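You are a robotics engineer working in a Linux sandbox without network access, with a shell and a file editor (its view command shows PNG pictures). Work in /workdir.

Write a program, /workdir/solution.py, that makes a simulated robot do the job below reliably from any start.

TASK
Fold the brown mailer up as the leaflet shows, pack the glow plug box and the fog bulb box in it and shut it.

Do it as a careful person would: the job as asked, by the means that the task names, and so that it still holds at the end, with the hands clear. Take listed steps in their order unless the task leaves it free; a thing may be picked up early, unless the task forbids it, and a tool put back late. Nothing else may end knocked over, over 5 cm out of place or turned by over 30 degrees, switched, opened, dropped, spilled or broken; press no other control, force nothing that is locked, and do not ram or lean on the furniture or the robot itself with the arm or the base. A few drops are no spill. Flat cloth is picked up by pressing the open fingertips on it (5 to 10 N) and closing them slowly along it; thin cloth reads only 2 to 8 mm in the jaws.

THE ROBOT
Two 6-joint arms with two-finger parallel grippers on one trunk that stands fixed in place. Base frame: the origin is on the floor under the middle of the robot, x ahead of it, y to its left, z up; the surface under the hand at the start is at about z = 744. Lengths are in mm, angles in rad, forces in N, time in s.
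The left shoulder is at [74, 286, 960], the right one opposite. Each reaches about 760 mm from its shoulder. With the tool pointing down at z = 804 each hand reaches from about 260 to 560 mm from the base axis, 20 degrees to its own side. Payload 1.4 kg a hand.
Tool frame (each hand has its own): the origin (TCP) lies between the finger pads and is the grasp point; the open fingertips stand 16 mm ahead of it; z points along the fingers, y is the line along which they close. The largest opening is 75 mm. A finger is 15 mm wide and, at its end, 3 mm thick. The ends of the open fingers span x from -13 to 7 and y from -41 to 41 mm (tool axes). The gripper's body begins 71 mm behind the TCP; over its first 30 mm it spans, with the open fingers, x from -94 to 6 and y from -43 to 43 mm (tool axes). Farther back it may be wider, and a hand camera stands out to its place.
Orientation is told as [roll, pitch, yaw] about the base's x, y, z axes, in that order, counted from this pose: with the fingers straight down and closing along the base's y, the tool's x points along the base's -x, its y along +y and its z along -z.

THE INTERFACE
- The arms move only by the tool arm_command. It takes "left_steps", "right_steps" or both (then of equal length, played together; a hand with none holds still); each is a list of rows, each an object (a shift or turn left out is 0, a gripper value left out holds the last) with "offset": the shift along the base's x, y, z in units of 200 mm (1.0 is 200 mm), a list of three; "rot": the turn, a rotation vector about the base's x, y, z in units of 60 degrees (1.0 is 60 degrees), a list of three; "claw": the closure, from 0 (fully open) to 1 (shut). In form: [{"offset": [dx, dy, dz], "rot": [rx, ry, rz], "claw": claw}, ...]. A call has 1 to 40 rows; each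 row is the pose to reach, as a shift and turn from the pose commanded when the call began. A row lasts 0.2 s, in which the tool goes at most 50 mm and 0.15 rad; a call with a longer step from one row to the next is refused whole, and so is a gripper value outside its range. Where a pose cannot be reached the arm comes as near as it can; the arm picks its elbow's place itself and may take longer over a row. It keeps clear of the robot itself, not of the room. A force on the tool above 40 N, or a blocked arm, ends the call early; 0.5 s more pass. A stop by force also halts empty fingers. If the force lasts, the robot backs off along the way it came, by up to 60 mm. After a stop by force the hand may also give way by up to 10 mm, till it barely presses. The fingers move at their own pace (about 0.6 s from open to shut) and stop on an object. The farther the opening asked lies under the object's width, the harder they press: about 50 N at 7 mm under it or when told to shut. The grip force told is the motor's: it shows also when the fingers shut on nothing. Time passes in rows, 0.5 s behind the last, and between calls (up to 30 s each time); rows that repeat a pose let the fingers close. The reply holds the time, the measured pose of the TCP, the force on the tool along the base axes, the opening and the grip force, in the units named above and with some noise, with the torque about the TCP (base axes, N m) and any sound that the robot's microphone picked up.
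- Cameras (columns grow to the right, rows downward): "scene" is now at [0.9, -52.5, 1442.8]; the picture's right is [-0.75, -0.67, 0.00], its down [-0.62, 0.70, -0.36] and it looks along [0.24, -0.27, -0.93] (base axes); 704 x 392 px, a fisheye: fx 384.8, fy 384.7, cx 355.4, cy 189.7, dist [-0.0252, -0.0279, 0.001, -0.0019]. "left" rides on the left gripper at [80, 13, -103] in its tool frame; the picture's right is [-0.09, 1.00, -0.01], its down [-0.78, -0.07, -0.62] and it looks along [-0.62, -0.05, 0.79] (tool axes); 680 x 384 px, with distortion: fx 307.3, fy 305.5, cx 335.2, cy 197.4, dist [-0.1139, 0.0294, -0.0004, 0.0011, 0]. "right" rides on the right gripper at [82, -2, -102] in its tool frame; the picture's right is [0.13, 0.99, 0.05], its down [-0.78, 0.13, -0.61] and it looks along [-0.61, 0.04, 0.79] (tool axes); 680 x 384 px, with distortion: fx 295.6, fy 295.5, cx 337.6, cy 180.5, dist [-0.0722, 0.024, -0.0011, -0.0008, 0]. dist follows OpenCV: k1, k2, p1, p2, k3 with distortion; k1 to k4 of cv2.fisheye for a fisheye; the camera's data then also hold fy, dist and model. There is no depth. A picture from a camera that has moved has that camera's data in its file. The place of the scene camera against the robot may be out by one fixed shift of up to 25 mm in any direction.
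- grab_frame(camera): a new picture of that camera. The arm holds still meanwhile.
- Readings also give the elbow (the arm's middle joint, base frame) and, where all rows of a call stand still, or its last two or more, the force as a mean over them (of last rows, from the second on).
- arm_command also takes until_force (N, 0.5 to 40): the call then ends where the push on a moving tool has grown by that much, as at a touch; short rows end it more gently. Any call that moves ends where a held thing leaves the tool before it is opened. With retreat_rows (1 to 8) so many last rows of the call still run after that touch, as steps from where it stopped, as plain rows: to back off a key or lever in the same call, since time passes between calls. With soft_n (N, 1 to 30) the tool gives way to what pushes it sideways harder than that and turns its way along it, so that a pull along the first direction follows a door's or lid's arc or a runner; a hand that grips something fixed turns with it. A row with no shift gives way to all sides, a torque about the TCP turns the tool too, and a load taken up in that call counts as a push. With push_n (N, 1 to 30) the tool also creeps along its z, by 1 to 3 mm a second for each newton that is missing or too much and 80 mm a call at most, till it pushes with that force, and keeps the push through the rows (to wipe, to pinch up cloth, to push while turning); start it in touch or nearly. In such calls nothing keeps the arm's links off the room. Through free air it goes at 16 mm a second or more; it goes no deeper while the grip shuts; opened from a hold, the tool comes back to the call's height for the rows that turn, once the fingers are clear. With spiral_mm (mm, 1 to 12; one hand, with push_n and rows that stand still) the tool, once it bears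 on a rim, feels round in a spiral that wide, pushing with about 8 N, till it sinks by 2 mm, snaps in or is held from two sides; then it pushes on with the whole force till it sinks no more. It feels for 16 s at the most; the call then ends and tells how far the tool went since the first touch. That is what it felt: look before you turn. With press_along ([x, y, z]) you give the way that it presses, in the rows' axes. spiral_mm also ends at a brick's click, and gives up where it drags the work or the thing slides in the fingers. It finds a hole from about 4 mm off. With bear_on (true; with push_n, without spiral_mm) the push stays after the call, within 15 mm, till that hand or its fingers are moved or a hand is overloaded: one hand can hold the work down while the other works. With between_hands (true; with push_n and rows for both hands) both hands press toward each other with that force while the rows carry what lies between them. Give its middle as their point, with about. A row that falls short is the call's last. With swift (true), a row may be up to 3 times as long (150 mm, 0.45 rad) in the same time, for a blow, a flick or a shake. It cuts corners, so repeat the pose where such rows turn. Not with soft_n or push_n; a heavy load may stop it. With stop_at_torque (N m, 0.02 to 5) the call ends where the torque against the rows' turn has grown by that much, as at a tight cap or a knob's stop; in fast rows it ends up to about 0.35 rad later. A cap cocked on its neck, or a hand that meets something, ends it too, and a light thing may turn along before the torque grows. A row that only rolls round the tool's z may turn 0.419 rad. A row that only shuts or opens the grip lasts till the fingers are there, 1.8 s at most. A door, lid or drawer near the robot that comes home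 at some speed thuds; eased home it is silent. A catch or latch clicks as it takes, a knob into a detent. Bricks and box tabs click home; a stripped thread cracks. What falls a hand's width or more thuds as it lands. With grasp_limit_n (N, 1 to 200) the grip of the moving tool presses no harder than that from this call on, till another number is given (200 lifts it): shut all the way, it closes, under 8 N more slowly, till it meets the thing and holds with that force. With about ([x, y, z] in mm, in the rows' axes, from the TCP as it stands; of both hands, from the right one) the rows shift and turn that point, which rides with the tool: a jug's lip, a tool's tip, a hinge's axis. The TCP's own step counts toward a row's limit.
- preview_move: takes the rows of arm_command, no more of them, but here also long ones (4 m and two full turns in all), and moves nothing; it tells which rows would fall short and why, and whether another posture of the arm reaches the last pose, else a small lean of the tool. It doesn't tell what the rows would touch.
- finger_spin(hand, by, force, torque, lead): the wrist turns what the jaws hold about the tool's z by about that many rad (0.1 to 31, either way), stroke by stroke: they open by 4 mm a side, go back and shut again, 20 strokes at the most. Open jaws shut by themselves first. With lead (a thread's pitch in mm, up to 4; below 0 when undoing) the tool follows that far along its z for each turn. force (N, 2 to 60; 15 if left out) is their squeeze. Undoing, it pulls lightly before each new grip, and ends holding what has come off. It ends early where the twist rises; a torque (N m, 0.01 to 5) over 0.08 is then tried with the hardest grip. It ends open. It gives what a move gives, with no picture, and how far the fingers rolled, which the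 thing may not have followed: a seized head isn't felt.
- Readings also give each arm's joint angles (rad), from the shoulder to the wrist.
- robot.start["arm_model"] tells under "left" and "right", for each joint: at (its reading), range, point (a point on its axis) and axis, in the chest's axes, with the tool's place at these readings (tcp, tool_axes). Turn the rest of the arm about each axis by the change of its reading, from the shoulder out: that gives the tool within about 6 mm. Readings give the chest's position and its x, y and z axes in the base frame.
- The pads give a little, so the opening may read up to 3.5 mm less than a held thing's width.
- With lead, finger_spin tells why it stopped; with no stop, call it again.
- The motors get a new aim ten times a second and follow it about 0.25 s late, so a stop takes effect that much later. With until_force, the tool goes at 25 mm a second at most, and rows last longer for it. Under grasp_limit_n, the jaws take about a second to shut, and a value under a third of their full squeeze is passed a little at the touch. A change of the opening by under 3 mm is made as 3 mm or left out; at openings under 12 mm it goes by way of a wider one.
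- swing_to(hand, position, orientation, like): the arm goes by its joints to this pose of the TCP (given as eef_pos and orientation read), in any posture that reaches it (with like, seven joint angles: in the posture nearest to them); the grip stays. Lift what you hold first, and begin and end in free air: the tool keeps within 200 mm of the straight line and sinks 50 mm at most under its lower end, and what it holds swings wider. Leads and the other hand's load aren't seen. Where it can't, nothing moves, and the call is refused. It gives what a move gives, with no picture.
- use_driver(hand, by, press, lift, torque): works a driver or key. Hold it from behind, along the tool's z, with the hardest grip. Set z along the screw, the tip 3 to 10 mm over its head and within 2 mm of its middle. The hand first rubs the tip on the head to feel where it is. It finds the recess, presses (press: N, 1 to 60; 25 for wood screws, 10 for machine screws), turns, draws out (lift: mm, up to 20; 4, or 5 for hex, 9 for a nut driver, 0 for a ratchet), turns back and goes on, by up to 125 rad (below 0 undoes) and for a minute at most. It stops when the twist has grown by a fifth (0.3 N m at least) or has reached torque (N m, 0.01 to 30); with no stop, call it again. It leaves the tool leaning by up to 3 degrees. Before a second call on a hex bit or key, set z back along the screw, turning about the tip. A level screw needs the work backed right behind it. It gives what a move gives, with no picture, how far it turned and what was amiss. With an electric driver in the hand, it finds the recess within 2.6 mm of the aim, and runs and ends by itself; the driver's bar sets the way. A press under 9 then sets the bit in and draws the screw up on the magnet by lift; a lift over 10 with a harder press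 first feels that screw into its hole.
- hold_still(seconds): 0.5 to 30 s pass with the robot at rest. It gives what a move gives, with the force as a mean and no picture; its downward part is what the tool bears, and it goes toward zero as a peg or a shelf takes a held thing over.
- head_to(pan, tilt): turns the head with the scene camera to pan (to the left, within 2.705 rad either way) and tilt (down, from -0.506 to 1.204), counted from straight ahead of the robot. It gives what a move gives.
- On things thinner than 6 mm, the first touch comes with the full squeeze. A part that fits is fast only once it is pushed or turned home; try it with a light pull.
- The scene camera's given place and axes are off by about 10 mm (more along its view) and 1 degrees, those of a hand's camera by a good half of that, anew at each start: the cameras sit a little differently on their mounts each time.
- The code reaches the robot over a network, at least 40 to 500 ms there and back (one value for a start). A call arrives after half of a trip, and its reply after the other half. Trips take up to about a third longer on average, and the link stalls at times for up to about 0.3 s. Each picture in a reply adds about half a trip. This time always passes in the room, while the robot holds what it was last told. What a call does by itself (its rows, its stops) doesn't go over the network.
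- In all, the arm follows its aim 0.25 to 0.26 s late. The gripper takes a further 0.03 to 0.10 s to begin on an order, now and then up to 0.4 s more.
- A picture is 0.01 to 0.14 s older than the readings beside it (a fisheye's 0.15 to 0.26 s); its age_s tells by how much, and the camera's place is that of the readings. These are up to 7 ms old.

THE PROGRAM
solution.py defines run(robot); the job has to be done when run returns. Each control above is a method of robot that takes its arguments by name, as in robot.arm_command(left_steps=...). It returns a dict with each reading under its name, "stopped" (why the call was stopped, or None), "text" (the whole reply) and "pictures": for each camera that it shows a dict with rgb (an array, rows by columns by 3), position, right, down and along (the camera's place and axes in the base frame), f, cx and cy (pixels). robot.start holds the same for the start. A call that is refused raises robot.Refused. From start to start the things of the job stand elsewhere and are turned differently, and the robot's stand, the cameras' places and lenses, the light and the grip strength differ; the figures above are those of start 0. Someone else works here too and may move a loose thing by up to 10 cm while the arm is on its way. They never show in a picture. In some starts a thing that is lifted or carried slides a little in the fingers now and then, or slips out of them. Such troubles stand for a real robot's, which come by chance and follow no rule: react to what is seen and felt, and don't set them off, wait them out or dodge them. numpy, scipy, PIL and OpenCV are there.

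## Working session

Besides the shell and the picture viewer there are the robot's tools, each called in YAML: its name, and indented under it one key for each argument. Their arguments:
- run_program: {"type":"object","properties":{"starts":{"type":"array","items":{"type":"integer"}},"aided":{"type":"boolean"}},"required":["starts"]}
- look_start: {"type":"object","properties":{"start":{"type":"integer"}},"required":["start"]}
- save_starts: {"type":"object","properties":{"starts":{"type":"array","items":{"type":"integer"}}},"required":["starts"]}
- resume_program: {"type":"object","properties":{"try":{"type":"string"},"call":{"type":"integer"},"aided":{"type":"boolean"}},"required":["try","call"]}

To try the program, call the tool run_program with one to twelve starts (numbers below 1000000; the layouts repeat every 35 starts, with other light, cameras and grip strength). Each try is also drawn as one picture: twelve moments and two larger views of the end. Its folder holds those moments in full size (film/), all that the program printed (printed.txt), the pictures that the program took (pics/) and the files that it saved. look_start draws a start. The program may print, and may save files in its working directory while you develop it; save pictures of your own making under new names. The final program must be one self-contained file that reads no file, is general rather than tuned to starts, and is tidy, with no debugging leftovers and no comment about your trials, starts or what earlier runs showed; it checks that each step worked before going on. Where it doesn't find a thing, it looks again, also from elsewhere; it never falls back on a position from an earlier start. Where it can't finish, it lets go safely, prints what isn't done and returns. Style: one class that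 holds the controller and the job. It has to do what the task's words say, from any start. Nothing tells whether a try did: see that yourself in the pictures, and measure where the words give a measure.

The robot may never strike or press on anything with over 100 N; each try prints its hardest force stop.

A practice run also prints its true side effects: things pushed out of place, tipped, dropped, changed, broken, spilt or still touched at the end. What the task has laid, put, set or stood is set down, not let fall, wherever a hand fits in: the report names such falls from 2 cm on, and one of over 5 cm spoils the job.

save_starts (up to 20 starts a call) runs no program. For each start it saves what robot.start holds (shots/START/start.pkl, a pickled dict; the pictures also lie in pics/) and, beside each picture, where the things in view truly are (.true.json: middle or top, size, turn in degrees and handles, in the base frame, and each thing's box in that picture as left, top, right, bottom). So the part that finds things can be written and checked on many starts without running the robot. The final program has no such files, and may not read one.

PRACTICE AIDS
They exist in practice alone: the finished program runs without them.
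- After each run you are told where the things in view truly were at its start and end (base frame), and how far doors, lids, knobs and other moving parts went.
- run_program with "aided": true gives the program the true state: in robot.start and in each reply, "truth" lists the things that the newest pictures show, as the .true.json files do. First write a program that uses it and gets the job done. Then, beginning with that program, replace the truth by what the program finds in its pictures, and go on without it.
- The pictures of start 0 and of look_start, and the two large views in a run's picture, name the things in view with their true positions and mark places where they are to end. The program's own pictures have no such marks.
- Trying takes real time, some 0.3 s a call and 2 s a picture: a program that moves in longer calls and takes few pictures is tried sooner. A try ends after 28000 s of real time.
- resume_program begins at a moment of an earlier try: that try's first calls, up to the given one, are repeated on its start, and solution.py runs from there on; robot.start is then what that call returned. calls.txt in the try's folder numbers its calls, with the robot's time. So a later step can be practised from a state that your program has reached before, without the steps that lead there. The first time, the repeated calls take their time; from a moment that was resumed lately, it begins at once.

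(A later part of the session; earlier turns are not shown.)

```bash
cd /workdir && ls src dev tmp | head -100 && wc -l src/*.py && cat src/a_head.py
```

```text
dev:
base0.py
base1.py
build.py
data.py
dry.py
flat.py
geo.py
harness.py
kin.py
kin2.py
rk.py
trk.py

src:
a_head.py
a_track.py
b_motion.py
c_calib.py
d_slide.py
e_fold.py
f_pack.py
g_lid.py
h_job.py

tmp:
a.png
b.png
bx.py
col.py
e.py
e028.py
e029.py
e031.py
e033.py
e051.py
e068.py
e_fold_old.py
efull.py
f_7_10_left.png
f_7_11_right.png
f_7_13_left.png
f_7_14_right.png
f_7_16_left.png
f_7_17_right.png
f_7_19_left.png
f_7_20_right.png
f_7_22_left.png
f_7_23_right.png
f_7_25_left.png
f_7_26_right.png
f_7_28_left.png
f_7_29_right.png
f_7_31_left.png
f_7_32_right.png
f_7_34_left.png
f_7_35_right.png
f_7_37_left.png
f_7_38_right.png
f_7_3_scene.png
f_7_40_left.png
f_7_41_right.png
f_7_43_left.png
f_7_44_right.png
f_7_4_left.png
f_7_5_right.png
f_7_7_left.png
f_7_8_right.png
f_9_10_left.png
f_9_11_right.png
f_9_13_left.png
f_9_14_right.png
f_9_16_left.png
f_9_17_right.png
f_9_19_left.png
f_9_20_right.png
f_9_22_left.png
f_9_23_right.png
f_9_25_left.png
f_9_26_right.png
f_9_28_left.png
f_9_29_right.png
f_9_31_left.png
f_9_32_right.png
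f_9_34_left.png
f_9_35_right.png
f_9_37_left.png
f_9_38_right.png
f_9_3_scene.png
f_9_40_left.png
f_9_41_right.png
f_9_43_left.png
f_9_44_right.png
f_9_4_left.png
f_9_5_right.png
f_9_7_left.png
f_9_8_right.png
fits.pkl
j.py
last.sh
  396 src/a_head.py
   77 src/a_track.py
  153 src/b_motion.py
  141 src/c_calib.py
  113 src/d_slide.py
  239 src/e_fold.py
   82 src/f_pack.py
  100 src/g_lid.py
   87 src/h_job.py
 1388 total
"""Folds a flat mailer up, packs the glow plug box and the fog bulb box in it and shuts it.

Lengths are in mm and angles in degrees, except for joints and rotation vectors (rad). A pose is a
4 x 4 matrix; a hand's pose is that of the middle between its fingertips. The mailer's frame lies on
the table under the middle of its floor, with x toward the lid and y to the left.
"""
import re

import cv2
import numpy as np
from scipy.ndimage import gaussian_filter1d, map_coordinates, median_filter
from scipy.optimize import least_squares
from scipy.spatial.transform import Rotation

inv = np.linalg.inv
norm = np.linalg.norm

# ---------------------------------------------------------------------------------------- the robot
SIDE = {'left': 1, 'right': -1}
OTHER = {'left': 'right', 'right': 'left'}
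DOWN = np.diag([-1., 1., -1.])
TIP_AHEAD = 16.                           # from the TCP to the fingertips
WRIST_TO_TIP = np.array([44, 0, 182.3])
UPPER_ARM, FOREARM, FOREARM_BEND, WRIST_DROP = 264., np.hypot(245, 60), np.arctan2(60, 245), 74.
JOINT_LOW = np.array([-2.58, -1.536, .035, -1.536, -1.536, -2.059])
JOINT_HIGH = np.array([2.58, 2.059, 3.054, 1.536, 1.536, 2.059])
JOINT_STIFFNESS = np.array([250, 280, 280, 14, 11, 10]) * 1e3    # N mm a rad
JOINT_LAG = np.array([0, 0, 0, .85, .85, .85])                   # rows
OPEN = 75.
MOST_ROWS = 40
BEAM_SHADOW = 225                         # nearer than this the robot hides the table from its head
HAND_BALLS = np.array([[84, 0, -128, 31], [-44, 0, -100, 64], [-44, 0, -182, 50]])   # camera, body, wrist
FINGER_CORNERS = np.array([[5.5, -38.7, 0], [5.5, 38.7, 0]])   # what a hand's camera sees foremost
# How far an arm's readings may be out: shift, turn, six joints, shift and turn of its camera.
ARM_DOUBT = np.r_[[6] * 3, [.012] * 3, .012, .006, .008, [.04] * 3, [6] * 3, [.01] * 3]

# --------------------------------------------------------------------------------------- the mailer
CARD = 3.                                 # thickness
# The left half of each panel on the flat blank: parent, hinge (axis across it, place), outline.
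HALF_PANELS = {
    'floor': (None, None, [(-56.5, 0), (-56.5, 98), (56.5, 98), (56.5, 0)]),
    'front': ('floor', (0, -56.5), [(-98.5, 0), (-101.7, 7.8), (-109.5, 11), (-109.5, 95.5),
                                    (-56.5, 95.5), (-56.5, 0)]),
    'back': ('floor', (0, 56.5), [(56.5, 0), (56.5, 95.5), (109.5, 95.5), (109.5, 0)]),
    'lid': ('back', (0, 109.5), [(109.5, 0), (109.5, 88), (220, 88), (220, 0)]),
    'flap': ('lid', (0, 220), [(220, 0), (220, 83.2), (249, 83.2), (257, 79.5), (263.5, 73),
                               (267, 64), (267, 0)]),
    'front ear': ('front', (1, 94.7), [(-108, 95), (-106, 123), (-92, 148.2), (-63.5, 148.2),
                                       (-59.5, 144), (-59.5, 95)]),
    'back ear': ('back', (1, 94.7), [(59.5, 95), (59.5, 144), (63.5, 148.2), (92, 148.2),
                                     (106, 123), (108, 95)]),
    'outer': ('floor', (1, 98), [(-58, 98), (-58, 151.5), (58, 151.5), (58, 98)]),
    'top': ('outer', (1, 151.5), [(-54, 151.5), (-53.7, 158), (53.7, 158), (54, 151.5)]),
    'inner': ('top', (1, 158), [(-53.7, 158), (-51, 209.7), (-40.5, 209.7), (-38.5, 212.5),
                                (-21, 212.5), (-19, 209.7), (19, 209.7), (21, 212.5), (38.5, 212.5),
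                                (40.5, 209.7), (51, 209.7), (53.7, 158)]),
    'wing': ('lid', (1, 86.7), [(112.5, 87), (113.5, 95), (117, 102), (123.5, 110), (133, 117.3),
                                (144, 124), (158, 131.5), (197.5, 131.5), (212.5, 87)]),
}
HUB = (50, 0, 0)                          # the flat blank turns in the least room about this point
WORK_WIDTH = 350                          # folding hands sweep the table this far to each side
LID_GRIP, WING_GRIP = (135, 70, 0), (166, 58, 4)

# ---------------------------------------------------------------------------------------- the boxes
FOG, GLOW = 'fog bulb box', 'glow plug box'
BOX_HUE = {FOG: 54, GLOW: 223}
BOX_SIZE = {FOG: np.array([75., 38, 28]), GLOW: np.array([100., 45, 26])}     # give or take a tenth
BOX_PITCH = {FOG: 26, GLOW: 20}                                               # of the hand that holds it
BOX_GRIP = 12.                                                                # N
BOX_CORNERS = np.array([(x, y, z) for x in (-.5, .5) for y in (-.5, .5) for z in (0, 1)])


class Failure(Exception):
    """A step could not be done."""


# ----------------------------------------------------------------------------------------- geometry
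def turn(vector):
    return Rotation.from_rotvec(vector).as_matrix()


def pose(place=(0, 0, 0), axes=np.eye(3), point=(0, 0, 0)):
    """The pose with these axes that has its own point at the place."""
    result = np.eye(4)
    result[:3, :3] = axes
    result[:3, 3] = np.asarray(place, float) - axes @ np.asarray(point, float)
    return result


def from_vector(vector):
    return pose(vector[:3], turn(vector[3:6]))


def to_vector(frame):
    return np.r_[frame[:3, 3], Rotation.from_matrix(frame[:3, :3]).as_rotvec()]


def flat_pose(x, y, z, yaw):
    return pose((x, y, z), turn([0, 0, np.radians(yaw)]))


def yaw_of(frame):
    return np.degrees(np.arctan2(frame[1, 0], frame[0, 0]))


def carry(frame, points):
    return np.asarray(points, float) @ frame[:3, :3].T + frame[:3, 3]


def sin(angle):
    return np.sin(np.radians(angle))


def cos(angle):
    return np.cos(np.radians(angle))


def aim(yaw=0., tilt=0., toward=0.):
    """A hand's axes: pointing down, turned by yaw, then tilted to point toward a bearing."""
    lean = np.radians(tilt) * np.array([sin(toward), -cos(toward), 0])
    return turn(lean) @ turn([0, 0, np.radians(yaw)]) @ DOWN


def pitched(axes, pitch):
    """These axes swung to point farther ahead."""
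    return turn([0, -np.radians(pitch), 0]) @ axes


def between(start, end, share):
    twist = Rotation.from_matrix(end[:3, :3] @ start[:3, :3].T).as_rotvec()
    return pose(start[:3, 3] + share * (end - start)[:3, 3], turn(share * twist) @ start[:3, :3])


def joints_for(hand, tip):
    """The joint angles for a pose, and their least room to a limit (below 0 if out of reach)."""
    axes = tip[:3, :3]
    wrist = tip[:3, 3] - axes @ WRIST_TO_TIP - [60, 300 * SIDE[hand], 960]
    bearing = np.arctan2(wrist[1], wrist[0])
    pitch, sway, roll = Rotation.from_matrix(turn([0, 0, -bearing]) @ axes @ DOWN).as_euler('YXZ')
    out = np.hypot(wrist[0], wrist[1]) - 20 + WRIST_DROP * np.sin(pitch)
    up = wrist[2] + WRIST_DROP * np.cos(pitch)
    stretch = (out ** 2 + up ** 2 - UPPER_ARM ** 2 - FOREARM ** 2) / (2 * UPPER_ARM * FOREARM)
    bend = np.arccos(np.clip(stretch, -1, 1))
    shoulder = np.arctan2(out, up) - np.arctan2(FOREARM * np.sin(bend), UPPER_ARM + FOREARM * np.cos(bend))
    elbow = bend + FOREARM_BEND
    joints = np.array([bearing, shoulder, elbow, pitch + np.pi - shoulder - elbow, sway, roll])
    room = min((joints - JOINT_LOW).min(), (JOINT_HIGH - joints).min(), bend - .15 - max(stretch - 1, 0))
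    return joints, room


def pose_for(hand, joints):
    bearing, shoulder, elbow, wrist, sway, roll = joints
    pitch, forearm = shoulder + elbow + wrist - np.pi, shoulder + elbow - FOREARM_BEND
    out = 20 + UPPER_ARM * np.sin(shoulder) + FOREARM * np.sin(forearm) - WRIST_DROP * np.sin(pitch)
    up = UPPER_ARM * np.cos(shoulder) + FOREARM * np.cos(forearm) - WRIST_DROP * np.cos(pitch)
    axes = turn([0, 0, bearing]) @ Rotation.from_euler('YXZ', [pitch, sway, roll]).as_matrix() @ DOWN
    place = (60 + out * np.cos(bearing), 300 * SIDE[hand] + out * np.sin(bearing), 960 + up)
    return pose(place, axes, -WRIST_TO_TIP)


def row_lengths(hand, track):
    """The steps between rows of joint angles, as shares of what a row may do."""
    tools = [pose_for(hand, row[:6]) @ pose((0, 0, -TIP_AHEAD)) for row in track]
    steps = np.array([to_vector(inv(a) @ b) for a, b in zip(tools, tools[1:])])
    return np.maximum(norm(steps[:, :3], axis=1) / 48, norm(steps[:, 3:], axis=1) / .148)


def with_lead(hand, track):
    """The poses and openings to order. The wrist's joints are slower than the arm's, so they are sent ahead."""
    for share in (1, .7, .4, .2, 0):
        joints = track[:, :6] + share * JOINT_LAG * np.gradient(track[:, :6], axis=0)
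        joints[0] = track[0, :6]
        if row_lengths(hand, joints).max() <= 1:
            break
    return [(pose_for(hand, row), opening) for row, opening in zip(joints[1:], track[1:, 6])]


def beam_room(tip):
    """How much nearer the robot lets a hand at this pose come to the beam that carries the arms."""
    x, _, z = carry(tip, HAND_BALLS[:, :3]).T
    return min(np.hypot(np.maximum(x - 156, 0), np.maximum(abs(z - 890) - 30, 0)) - HAND_BALLS[:, 3]) - 26


def whole_panels():
    """name -> (parent, point on the hinge, axis that folds it up, outline running clockwise)"""
    panels = {}
    for name, (parent, hinge, half) in HALF_PANELS.items():
        left = np.array(half, float)
        right = left[::-1] * [1, -1]
        across, place = hinge or (0, 1)
        if across == 0:
            panels[name] = (parent, np.array([place, 0, CARD / 2]), np.array([0, -np.sign(place), 0]),
                            np.vstack([left, right[1:-1]]))
            continue
        for side, sign in SIDE.items():
            panels[f'{side} {name}'] = (parent if parent in panels else f'{side} {parent}',
                                        np.array([0, sign * place, CARD / 2]), np.array([sign, 0, 0]),
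                                        left if sign > 0 else right)
    return panels


PANELS = whole_panels()
CREASES = list(PANELS)[1:]
SLABS = {name: np.array([(x, y, z) for x, y in panel[3] for z in (0, CARD)]) for name, panel in PANELS.items()}
# For the mailer's x, y, yaw and creases: what moves it by about a pixel, and how far it may be from what is expected.
STATE_NUDGE = np.array([1.5, 1.5, .6] + [{'back': .5, 'lid': .7, 'outer': 1}.get(name.split()[-1], 2.5) for name in CREASES])
STATE_DOUBT = np.array([60, 60, 30] + [20] * len(CREASES))
SURPRISE = 30                             # so many pixels outweigh an expectation


def panel_poses(folds):
    """Where the points of each panel of the flat blank get to when the creases are at these angles."""
    poses = {None: np.eye(4)}
    for name, (parent, point, axis, _) in PANELS.items():
        poses[name] = poses[parent] @ pose(point, turn(np.radians(folds.get(name, 0)) * axis), point)
    return poses


def on_panel(name, point, *angles):
    """Where a point of a (left) panel is with the creases from the floor out to it at these angles."""
    chain = [name if name in PANELS else 'left ' + name]
    while PANELS[chain[0]][0] != 'floor':
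        chain.insert(0, PANELS[chain[0]][0])
    return carry(panel_poses(dict(zip(chain, angles)))[chain[-1]], point)


def blank_rim(step=4.):
    """Points along the flat blank's upper edge and the outward direction at each."""
    outlines = [panel[3].astype(np.float32) for panel in PANELS.values()]
    rim = []
    for outline in outlines:
        for a, b in zip(outline, np.roll(outline, -1, 0)):
            count = int(norm(b - a) / step)
            out = np.array([a[1] - b[1], b[0] - a[0]]) / norm(b - a)
            for point in a + np.outer((np.arange(count) + .5) / max(count, 1), b - a):
                if all(cv2.pointPolygonTest(other, tuple(point + 5 * out), True) < -3 for other in outlines):
                    rim.append([*point, CARD, *out, 0])
    return np.hsplit(np.array(rim), 2)


RIM, RIM_OUT = blank_rim()


# ----------------------------------------------------------------------------------------- pictures
def stated_camera(picture):
    axes = np.array([picture['right'], picture['down'], picture['along']]).T
    u, _, v = np.linalg.svd(axes)
    return pose(picture['position'], u @ v)


def project(picture, camera, points):
    """Pixels of points; NaN for those far outside the lens's field."""
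    seen = carry(inv(camera), points)
    depth = np.where(np.hypot(seen[..., 0], seen[..., 1]) < 1.9 * seen[..., 2], seen[..., 2], np.nan)
    x, y, k = seen[..., 0] / depth, seen[..., 1] / depth, picture['dist']
    r2 = x * x + y * y + 1e-18
    if picture['model'] == 'fisheye':
        angle = np.arctan(np.sqrt(r2))
        scale = angle * np.polyval([*k[::-1], 1], angle ** 2) / np.sqrt(r2)
        x, y = x * scale, y * scale
    else:
        scale = np.polyval([k[4], k[1], k[0], 1], r2)
        x, y = (x * scale + 2 * k[2] * x * y + k[3] * (r2 + 2 * x * x),
                y * scale + 2 * k[3] * x * y + k[2] * (r2 + 2 * y * y))
    return np.stack([picture['f'] * x + picture['cx'], picture['fy'] * y + picture['cy']], -1)


def sample(image, pixels):
    pixels = np.nan_to_num(pixels, nan=-9.)
    return map_coordinates(image, [pixels[..., 1], pixels[..., 0]], order=1, cval=np.nan)


def warmth_and_light(picture):
    """Per pixel, how far the colour leans from blue toward brown and yellow, and how bright it is."""
    rgb = cv2.GaussianBlur(picture['rgb'].astype(np.float32), (0, 0), .8)
    return np.log((rgb[..., 0] + .5 * rgb[..., 1] + 12) / (1.5 * rgb[..., 2] + 12)), rgb.mean(2)


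def register_on_blank(picture, camera, reach=70):
    """Moves a camera (in the mailer's frame) till the flat blank's edge lies as in its picture.

    Gives the camera and the number of edge points that agree."""
    warmth, light = warmth_and_light(picture)
    inside, outside = (project(picture, camera, RIM + way * RIM_OUT) for way in (-25, 40))
    values = np.array([[sample(image, pixels) for image in (warmth, light)] for pixels in (inside, outside)])
    on, off = (part[:, np.isfinite(part[0])] for part in values)
    if on.shape[1] < 60:
        return camera, 0
    card = np.median(on[:, on[1] > .7 * np.percentile(on[1], 85)], 1)
    off = off[:, (off[1] > .35 * card[1]) & (off[0] < card[0] - .12)]
    if off.shape[1] < 20:
        return camera, 0
    table = np.median(off, 1)
    dark = cv2.morphologyEx(np.uint8(light < .55 * table[1]), cv2.MORPH_OPEN, np.ones((9, 9)))
    hidden = cv2.dilate(dark, np.ones((5, 5))) > 0
    coarse = np.where(hidden, np.nan, 20. * (warmth > (card[0] + table[0]) / 2) * (light > .5 * card[1]))
    fine = np.where(hidden, np.nan, picture['rgb'] @ np.array([1, .3, -.6]))
    doubt, change = np.array([15, 15, 15, .08, .08, .08]), np.zeros(6)
    for span in [s for s in (70, 50, 35, 25, 15, 10, 6, 4, 3, 3) if s <= reach]:
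        rough = span > 6
        view = camera @ from_vector(change * doubt)
        pixels = project(picture, view, RIM)
        along = project(picture, view, RIM + np.cross([0, 0, 1], RIM_OUT)) - pixels
        out = np.c_[-along[:, 1], along[:, 0]] / norm(along, axis=1)[:, None]
        steps = np.arange(-span - 4, span + 4.01, 1 if rough else .25)
        profiles = sample(coarse if rough else fine, pixels[:, None] + steps[:, None] * out[:, None])
        drop = np.nan_to_num(-gaussian_filter1d(profiles, 2 if rough else 3, order=1, truncate=2.5))
        drop[:, abs(steps) > span] = 0
        offset = steps[(drop * np.exp(-.5 * rough * (steps / span) ** 2)).argmax(1)]
        found = (drop.max(1) > 1.5) & (abs(offset) < span)
        slopes = np.array([((project(picture, view @ from_vector(1e-3 * doubt * unit), RIM) - pixels) * out)
                           .sum(1)[found] / 1e-3 for unit in np.eye(6)]).T
        step, misses = robust_step(np.nan_to_num(slopes), offset[found], change, max(span / 6, .5), 6 if rough else 1)
        change += step
    return camera @ from_vector(change * doubt), int((abs(misses) < 1).sum())


def robust_step(slopes, offsets, change, scale, redundancy=1.):
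    """One step of a fit that ignores stray offsets and draws the change toward zero."""
    step = np.zeros(len(change))
    for width in (3, 3, 3, 1, 1, 1, 1, 1):
        weighted = slopes.T / (1 + ((offsets - slopes @ step) / (scale * width)) ** 2) / (scale ** 2 * redundancy)
        step = np.linalg.solve(weighted @ slopes + np.eye(len(change)), weighted @ offsets - change)
    return step, offsets - slopes @ step


def strongest_line(x, y, nearest, farthest):
    """Slope and offset of the line x(y) that most of the points lie on, and the stretch of y that they cover."""
    slopes, offsets = np.linspace(-.5, .5, 101), np.arange(nearest, farthest, 2)
    votes = np.array([np.convolve(np.histogram(x - slope * y, offsets)[0], [1, 2, 1], 'same') for slope in slopes])
    row, column = np.unravel_index(votes.argmax(), votes.shape)
    line = slopes[row], offsets[column] + 1
    return line, np.percentile([0, *y[abs(np.polyval(line, y) - x) < 4]], (3, 97))


def find_fingertip(brightest, near):
    """The foremost pixel of the dark finger near a pixel; the fingers point up in the picture."""
    size, zoom = 80, 4
    patch = cv2.getRectSubPix(brightest, (size, size), tuple(near))
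    patch = cv2.resize(patch, None, fx=zoom, fy=zoom, interpolation=cv2.INTER_CUBIC)
    dark = np.uint8(patch < (np.percentile(patch, 2) + np.percentile(patch, 55)) / 2)
    labels = cv2.connectedComponents(cv2.morphologyEx(dark, cv2.MORPH_OPEN, np.ones((5, 5))))[1]
    rows, columns = np.nonzero(labels == 1 + np.bincount(labels[-1], minlength=2)[1:].argmax())
    tip = np.array([columns[rows < rows.min() + zoom].mean(), rows.min() - .5])
    return near + (tip + .5) / zoom - size / 2


def colour_patches(picture, hue):
    """The convex outlines of the patches that have a hue and more colour than card has."""
    rgb = picture['rgb'].astype(np.float32) + 6
    grey = np.ptp(rgb, axis=2) < .2 * rgb.max(2)
    rgb /= np.median((rgb / rgb.mean(2, keepdims=True))[grey], 0)
    hues, strength, light = cv2.split(cv2.cvtColor(cv2.GaussianBlur(rgb, (0, 0), .6), cv2.COLOR_RGB2HSV))
    strength *= (abs(hues - hue) < 17) & (light > 60)
    coloured = strength > .34
    labels = cv2.connectedComponents(cv2.dilate(np.uint8(coloured), np.ones((5, 5))))[1]
    patches = []
    for label in np.flatnonzero(np.bincount(labels[coloured]) > 60):
        core = coloured & (labels == label)
        level = max(.3, .55 * np.percentile(strength[core], 70))
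        fine = np.uint8(cv2.resize(strength * (labels == label), None, fx=3, fy=3) > level)
        fine = cv2.morphologyEx(fine, cv2.MORPH_OPEN, np.ones((5, 5)))
        if abs(np.median(hues[core]) - hue) < 13 and fine.any():
            patches.append((cv2.convexHull(cv2.findNonZero(fine))[:, 0] - 1) / 3)
    return patches


def fit_box(picture, camera, patch, guess, size, doubt):
    """The pose and size of the box whose outline is the patch's, and by how many pixels they differ.

    The doubt tells how far shift, turn and scale may be from the guess."""
    ways = np.array([cos(np.arange(0, 360, 10)), sin(np.arange(0, 360, 10))])
    extent, farthest = (patch @ ways).max(0) + .6, patch[(patch @ ways).argmax(0)]
    whole = ((farthest > 2) & (farthest < np.array(picture['rgb'].shape[1::-1]) - 3)).all(1)

    def unpack(x):
        return guess @ from_vector(x[:6] * doubt[:6]), size * (1 + x[6] * doubt[6])

    def misses(x):
        box, scaled = unpack(x)
        miss = (project(picture, camera, carry(box, BOX_CORNERS * scaled)) @ ways).max(0) - extent
        return np.r_[x, np.nan_to_num(np.where(whole, miss, np.minimum(miss, 0)), nan=99.) / 2]

    fit = least_squares(misses, np.zeros(7), loss='soft_l1', max_nfev=30)
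    return *unpack(fit.x), 2 * np.sqrt(np.mean(fit.fun ** 2))


def on_level(picture, camera, pixel, height):
    """The point of a level plane that shows at a pixel."""
    def point(slopes):
        return carry(camera, (*slopes, 1))

    ray = point(least_squares(lambda slopes: project(picture, camera, point(slopes)) - pixel, (0, 0)).x) - camera[:3, 3]
    return camera[:3, 3] + ray * (height - camera[2, 3]) / min(ray[2], -.01)
```

```bash
cd /workdir && cat src/a_track.py src/b_motion.py
```

```text
def card_and_shade(picture):
    """Per pixel of the head camera, how surely it shows card and how light that is, both from 0 to 1."""
    warmth, light = warmth_and_light(picture)
    middle = np.s_[120:320, 200:500]
    warmth = warmth - np.percentile(warmth[middle], 35)
    warm = warmth[middle] > .15
    level, usual = (np.percentile([*image[middle][warm], least], 35) for image, least in ((warmth, .3), (light, 100)))
    return np.float32(np.clip(2 * warmth / level - .5, 0, 1)), np.float32(np.clip(.5 + .7 * np.log((light + 5) / usual), 0, 1))


def mailer_outlines(picture, camera, state):
    """The pixels of each panel's corners, farthest panel first. The state holds x, y, yaw and the creases' angles."""
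    poses, camera = panel_poses(dict(zip(CREASES, state[3:]))), inv(flat_pose(*state[:2], 0, state[2])) @ camera
    corners = [carry(poses[name], slab) for name, slab in SLABS.items()]
    pixels = np.split(np.nan_to_num(project(picture, camera, np.vstack(corners))), np.cumsum([len(slab) for slab in corners]))
    distances = [norm(slab.mean(0) - camera[:3, 3]) - 5 * slab[:, 2].mean() for slab in corners]
    return [(number + 1, pixels[number]) for number in np.argsort(distances)[::-1]]


def paint(outlines, colours, window):
    """A window of the picture, three times as fine, with each panel in its colour."""
    rows, columns = window
    image = np.full((3 * (rows.stop - rows.start), 3 * (columns.stop - columns.start), len(colours[0])), 0, np.uint8)
    for number, pixels in outlines:
        hull = cv2.convexHull(np.int32(16 * (3 * (pixels - (columns.start, rows.start)) + 1)))
        cv2.fillConvexPoly(image, hull, colours[number].tolist(), shift=4)
    return image


def window_around(outlines, margin, shape):
    pixels = np.vstack([pixels for _, pixels in outlines])[:, ::-1]
    first = np.clip(pixels.min(0) - margin, 0, np.subtract(shape, 8)).astype(int)
    return tuple(map(slice, first, np.clip(pixels.max(0) + margin, first + 8, shape).astype(int)))


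def fit_mailer(picture, camera, seen, known, start, expected, free):
    """Moves and folds a drawing of the mailer till it looks like what is seen: per pixel, card or not, and its shade.

    Gives the cost, the state, and the share of the mailer's area in which the two silhouettes differ."""
    def outlines(state):
        return mailer_outlines(picture, camera, state)

    def shaded(state):
        labels = paint(outlines(state), np.arange(len(SLABS) + 1)[:, None], window)[1::3, 1::3].ravel()
        card, shade = (np.bincount(labels, (layer * known).ravel(), len(SLABS) + 1) for layer in cv2.split(seen))
        return 255 * np.c_[0 * card + 1, (shade + .5) / (card + 1)]

    def differences(state, colours, blur):
        drawn = cv2.resize(paint(outlines(state), colours, window), known.shape[::-1], interpolation=cv2.INTER_AREA)
        card, shade = cv2.split(cv2.GaussianBlur((np.float32(drawn) / 255 - seen) * known[..., None], (0, 0), blur)[::2, ::2])
        shade -= card / 2
        return np.r_[2 * card.ravel(), P['gain'] * (shade - cv2.GaussianBlur(shade, (0, 0), P['hp'] * blur)).ravel()]

    def cost(state):
        return (differences(state, shaded(state), 1.2) ** 2).sum() + SURPRISE * np.log1p(((state - expected) / STATE_DOUBT) ** 2).sum()

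    def refined(state, blur):
        colours, off = shaded(state), (state - expected)[free]
        misses = differences(state, colours, blur)
        slopes = np.array([(differences(state + nudge * unit, colours, blur) - differences(state - nudge * unit, colours, blur)) / (2 * nudge)
                           for nudge, unit in zip(STATE_NUDGE[free], units)])
        pull = SURPRISE / (STATE_DOUBT[free] ** 2 + off ** 2)
        return state - np.linalg.solve(slopes @ slopes.T + np.diag(pull), slopes @ misses + pull * off) @ units

    units, state = np.eye(len(start))[free], start
    window = window_around(outlines(start) + outlines(start * (1 - units[3:].sum(0))), 30, known.shape)
    seen, known = seen[window], known[window]
    for blurs in ((4, 3, 2), (2, 1.5, 1.2, 1.2)):
        for unit in units[3:]:
            state = min([state] + [np.where(unit, angle, state) for angle in range(0, 91, 15)], key=cost)
        for blur in blurs:
            state = refined(state, blur)
    unlike = abs(np.split(differences(state, shaded(state), 1.2), 2)[0]) > 1.3
    return cost(state), state, unlike.sum() * 36 / (paint(outlines(state), np.ones((len(SLABS) + 1, 1)), window).sum() + 1)

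P=dict(gain=4,hp=1)
class MailerJob:
    """The controller of the two arms and the job that they do."""

    def __init__(self, robot):
        self.robot = robot
        self.reading = robot.start
        self.arm_error = {hand: np.zeros(len(ARM_DOUBT)) for hand in SIDE}
        self.mount = {hand: inv(self.read_pose(hand)) @ stated_camera(robot.start['pictures'][hand])
                      for hand in SIDE}
        self.ordered = {hand: self.read_pose(hand) for hand in SIDE}
        self.opening = {hand: OPEN for hand in SIDE}
        self.mailer = pose((400, 0, 742))     # till it is seen, a frame over the table to move the hands in
        self.folds = {}
        self.boxes = {}
        self.clicks = 0
        self.scene_camera = None

    # ------------------------------------------------------------------------------------- motion
    def read_pose(self, hand):
        axes = Rotation.from_euler('xyz', self.reading[hand + '_orientation']).as_matrix() @ DOWN
        return pose(self.reading[hand + '_eef_pos'], axes, (0, 0, -TIP_AHEAD))

    @staticmethod
    def corrected(hand, read, error):
        """Where a hand truly is when it reads this pose."""
        tip = pose_for(hand, joints_for(hand, read)[0] + error[6:12])
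        return pose(tip[:3, 3] + error[:3], turn(error[3:6]) @ tip[:3, :3])

    def as_read(self, hand, tip):
        """What a hand reads when it is at this pose in the mailer's frame, and its joints' room."""
        error, tip = self.arm_error[hand], self.mailer @ tip
        joints, room = joints_for(hand, pose(tip[:3, 3] - error[:3], turn(-error[3:6]) @ tip[:3, :3]))
        read = pose_for(hand, joints - error[6:12])
        return read, min(room + .06, joints_for(hand, read)[1])

    def where(self, hand):
        """The hand's pose in the mailer's frame."""
        return inv(self.mailer) @ self.corrected(hand, self.read_pose(hand), self.arm_error[hand])

    def goal(self, hand):
        """The pose last ordered, in the mailer's frame."""
        return inv(self.mailer) @ self.corrected(hand, self.ordered[hand], self.arm_error[hand])

    def within_reach(self, hand, tip, point=(0, 0, 0), room=.03):
        """The pose, leaning about its point as far as the robot's beam and the wrist's range demand."""
        place = carry(tip, point)
        for _ in range(40):
            if beam_room(self.as_read(hand, tip)[0]) > 0:
                break
            tip = pose(place, turn(.015 * self.mailer[1, :3]) @ tip[:3, :3], point)
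        out = place - carry(inv(self.mailer), (60, 300 * SIDE[hand], 0))
        for tilt in range(50):
            leaning = pose(place, aim(0, tilt, np.degrees(np.arctan2(out[1], out[0]))) @ DOWN @ tip[:3, :3], point)
            if self.as_read(hand, leaning)[1] > room:
                return leaning
        return tip

    def station(self, hand, place, axes, opening=0., finger=0, force=None, lowest=True):
        """What to order for a fingertip (-1, 1 or 0 for the middle) to be at a place and push with a force.

        With lowest, the place's height is that of the tip's lowest corner. The joints are springs,
        so the force comes from ordering them beyond the place."""
        point = np.array([-1.5, finger * opening / 2, 0])
        faces = (0, 3 * finger) if finger else (-opening / 2 - 3, opening / 2 + 3)
        tip = self.within_reach(hand, pose(place, axes, point), point, .05)
        tip[2, 3] -= lowest * min(tip[2, :3] @ (x, y, 0) for x in (-8, 8) for y in faces)
        if force is None:
            return tip, opening
        joints = joints_for(hand, self.mailer @ tip)[0]
        places = np.array([carry(pose_for(hand, joints + nudge), point) for nudge in 1e-4 * np.eye(7, 6)])
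        torques = (places[:6] - places[6]) / 1e-4 @ self.mailer[:3, :3] @ force
        return inv(self.mailer) @ pose_for(hand, joints + torques / JOINT_STIFFNESS), opening

    def sided(self, hand, place, axes, opening=0., finger=0, force=None, lowest=True):
        """A station told as for the left hand; the right hand gets its mirror image."""
        flip = np.diag([1, SIDE[hand], 1])
        return self.station(hand, flip @ place, flip @ axes @ flip, opening, finger * SIDE[hand],
                            None if force is None else flip @ force, lowest)

    def move(self, paths, pace=40., rest=0, **options):
        """Plays a path for each named hand, all in step, and tells whether they ran to their ends.

        A path is a list of stations in the mailer's frame: poses, or pairs of pose and opening.
        A row goes pace mm at most and turns in proportion; rest rows of standing still follow."""
        swing = .035 + pace / 450
        rows = {hand: [(self.goal(hand), self.opening[hand])] for hand in paths}
        for stations in zip(*paths.values()):
            legs, count = {}, 1
            for hand, station in zip(paths, stations):
                start, was = rows[hand][-1]
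                end, opening = station if isinstance(station, tuple) else (station, was)
                step = to_vector(inv(start) @ end)
                count = max(count, int(np.ceil(max(norm(step[:3]) / pace, norm(step[3:]) / swing) - 1e-6)))
                legs[hand] = start, end, was, opening
            for hand, (start, end, was, opening) in legs.items():
                rows[hand] += [(between(start, end, share), was + share * (opening - was))
                               for share in np.arange(1, count + 1) / count]
        tracks = {hand: self.track(hand, path + path[-1:] * (rest + 1)) for hand, path in rows.items()}
        for _ in range(5):
            long = np.flatnonzero(np.max([row_lengths(hand, track) for hand, track in tracks.items()], 0) > 1)
            tracks = {hand: np.insert(track, long + 1, (track[long] + track[long + 1]) / 2, 0) for hand, track in tracks.items()}
        return self.play({hand: with_lead(hand, track) for hand, track in tracks.items()}, options)

    def track(self, hand, path):
        """The joint angles and the opening for each row of a path."""
        reads = [self.ordered[hand]] + [self.as_read(hand, self.within_reach(hand, tip))[0] for tip, _ in path[1:]]
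        return np.array([[*joints_for(hand, read)[0], opening] for read, (_, opening) in zip(reads, path)])

    def play(self, rows, options):
        """Sends rows to the arms. Card that springs out of the jaws ends a call, which is then taken up again."""
        length = len(next(iter(rows.values())))
        if length > MOST_ROWS:
            return all(self.play({hand: path[first:first + MOST_ROWS] for hand, path in rows.items()}, options)
                       for first in range(0, length, MOST_ROWS))
        meant = {hand: rows.get(hand, [(self.ordered[hand], self.opening[hand])] * length) for hand in SIDE}
        steps = {}
        for hand, path in rows.items():
            start = self.ordered[hand]
            steps[hand + '_steps'] = [
                {'offset': ((read - start)[:3, 3] - TIP_AHEAD * (read - start)[:3, 2]).dot(1 / 200).tolist(),
                 'rot': (to_vector(read @ inv(start))[3:] / np.radians(60)).tolist(),
                 'claw': float(np.clip(1 - opening / OPEN, 0, 1))} for read, opening in path]
        self.reading = self.robot.arm_command(**steps, **options)
        self.clicks += self.reading['text'].count('click')
        stopped = self.reading['stopped'] or ''
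        for hand, path in rows.items():
            self.ordered[hand], self.opening[hand] = path[-1]
        short = [hand for hand in SIDE if stopped or f'{hand} hand out of reach' in self.reading['text']]
        self.ordered.update({hand: self.read_pose(hand) for hand in short})
        if 'left the tool' not in stopped:
            return not short
        row = min(int(re.search(r'\d+', stopped)[0]), length) - 1
        return self.play({hand: [(between(self.ordered[hand], path[row][0], share), path[row][1])
                                 for share in (1 / 3, 2 / 3)] + path[row:] for hand, path in meant.items()}, options)

    def shift(self, hand, by, **options):
        return self.move({hand: [pose(by) @ self.goal(hand)]}, **options)

    def settle(self, hand):
        """Makes up for what the joints' friction has kept a free hand short of its goal."""
        miss = (self.goal(hand) - self.where(hand))[:3, 3]
        if norm(miss) > 1.5:
            self.shift(hand, miss, rest=1)

    def in_room(self, place, axes):
        """A pose given in the robot's base frame, in the mailer's frame."""
        return inv(self.mailer) @ pose(place, axes)

    def park(self, *hands):
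        """Takes hands out of the head camera's view of the table."""
        self.move({hand: [(self.in_room((230, 400 * SIDE[hand], 960), aim(30 * SIDE[hand])), OPEN)]
                   for hand in hands or SIDE})
```

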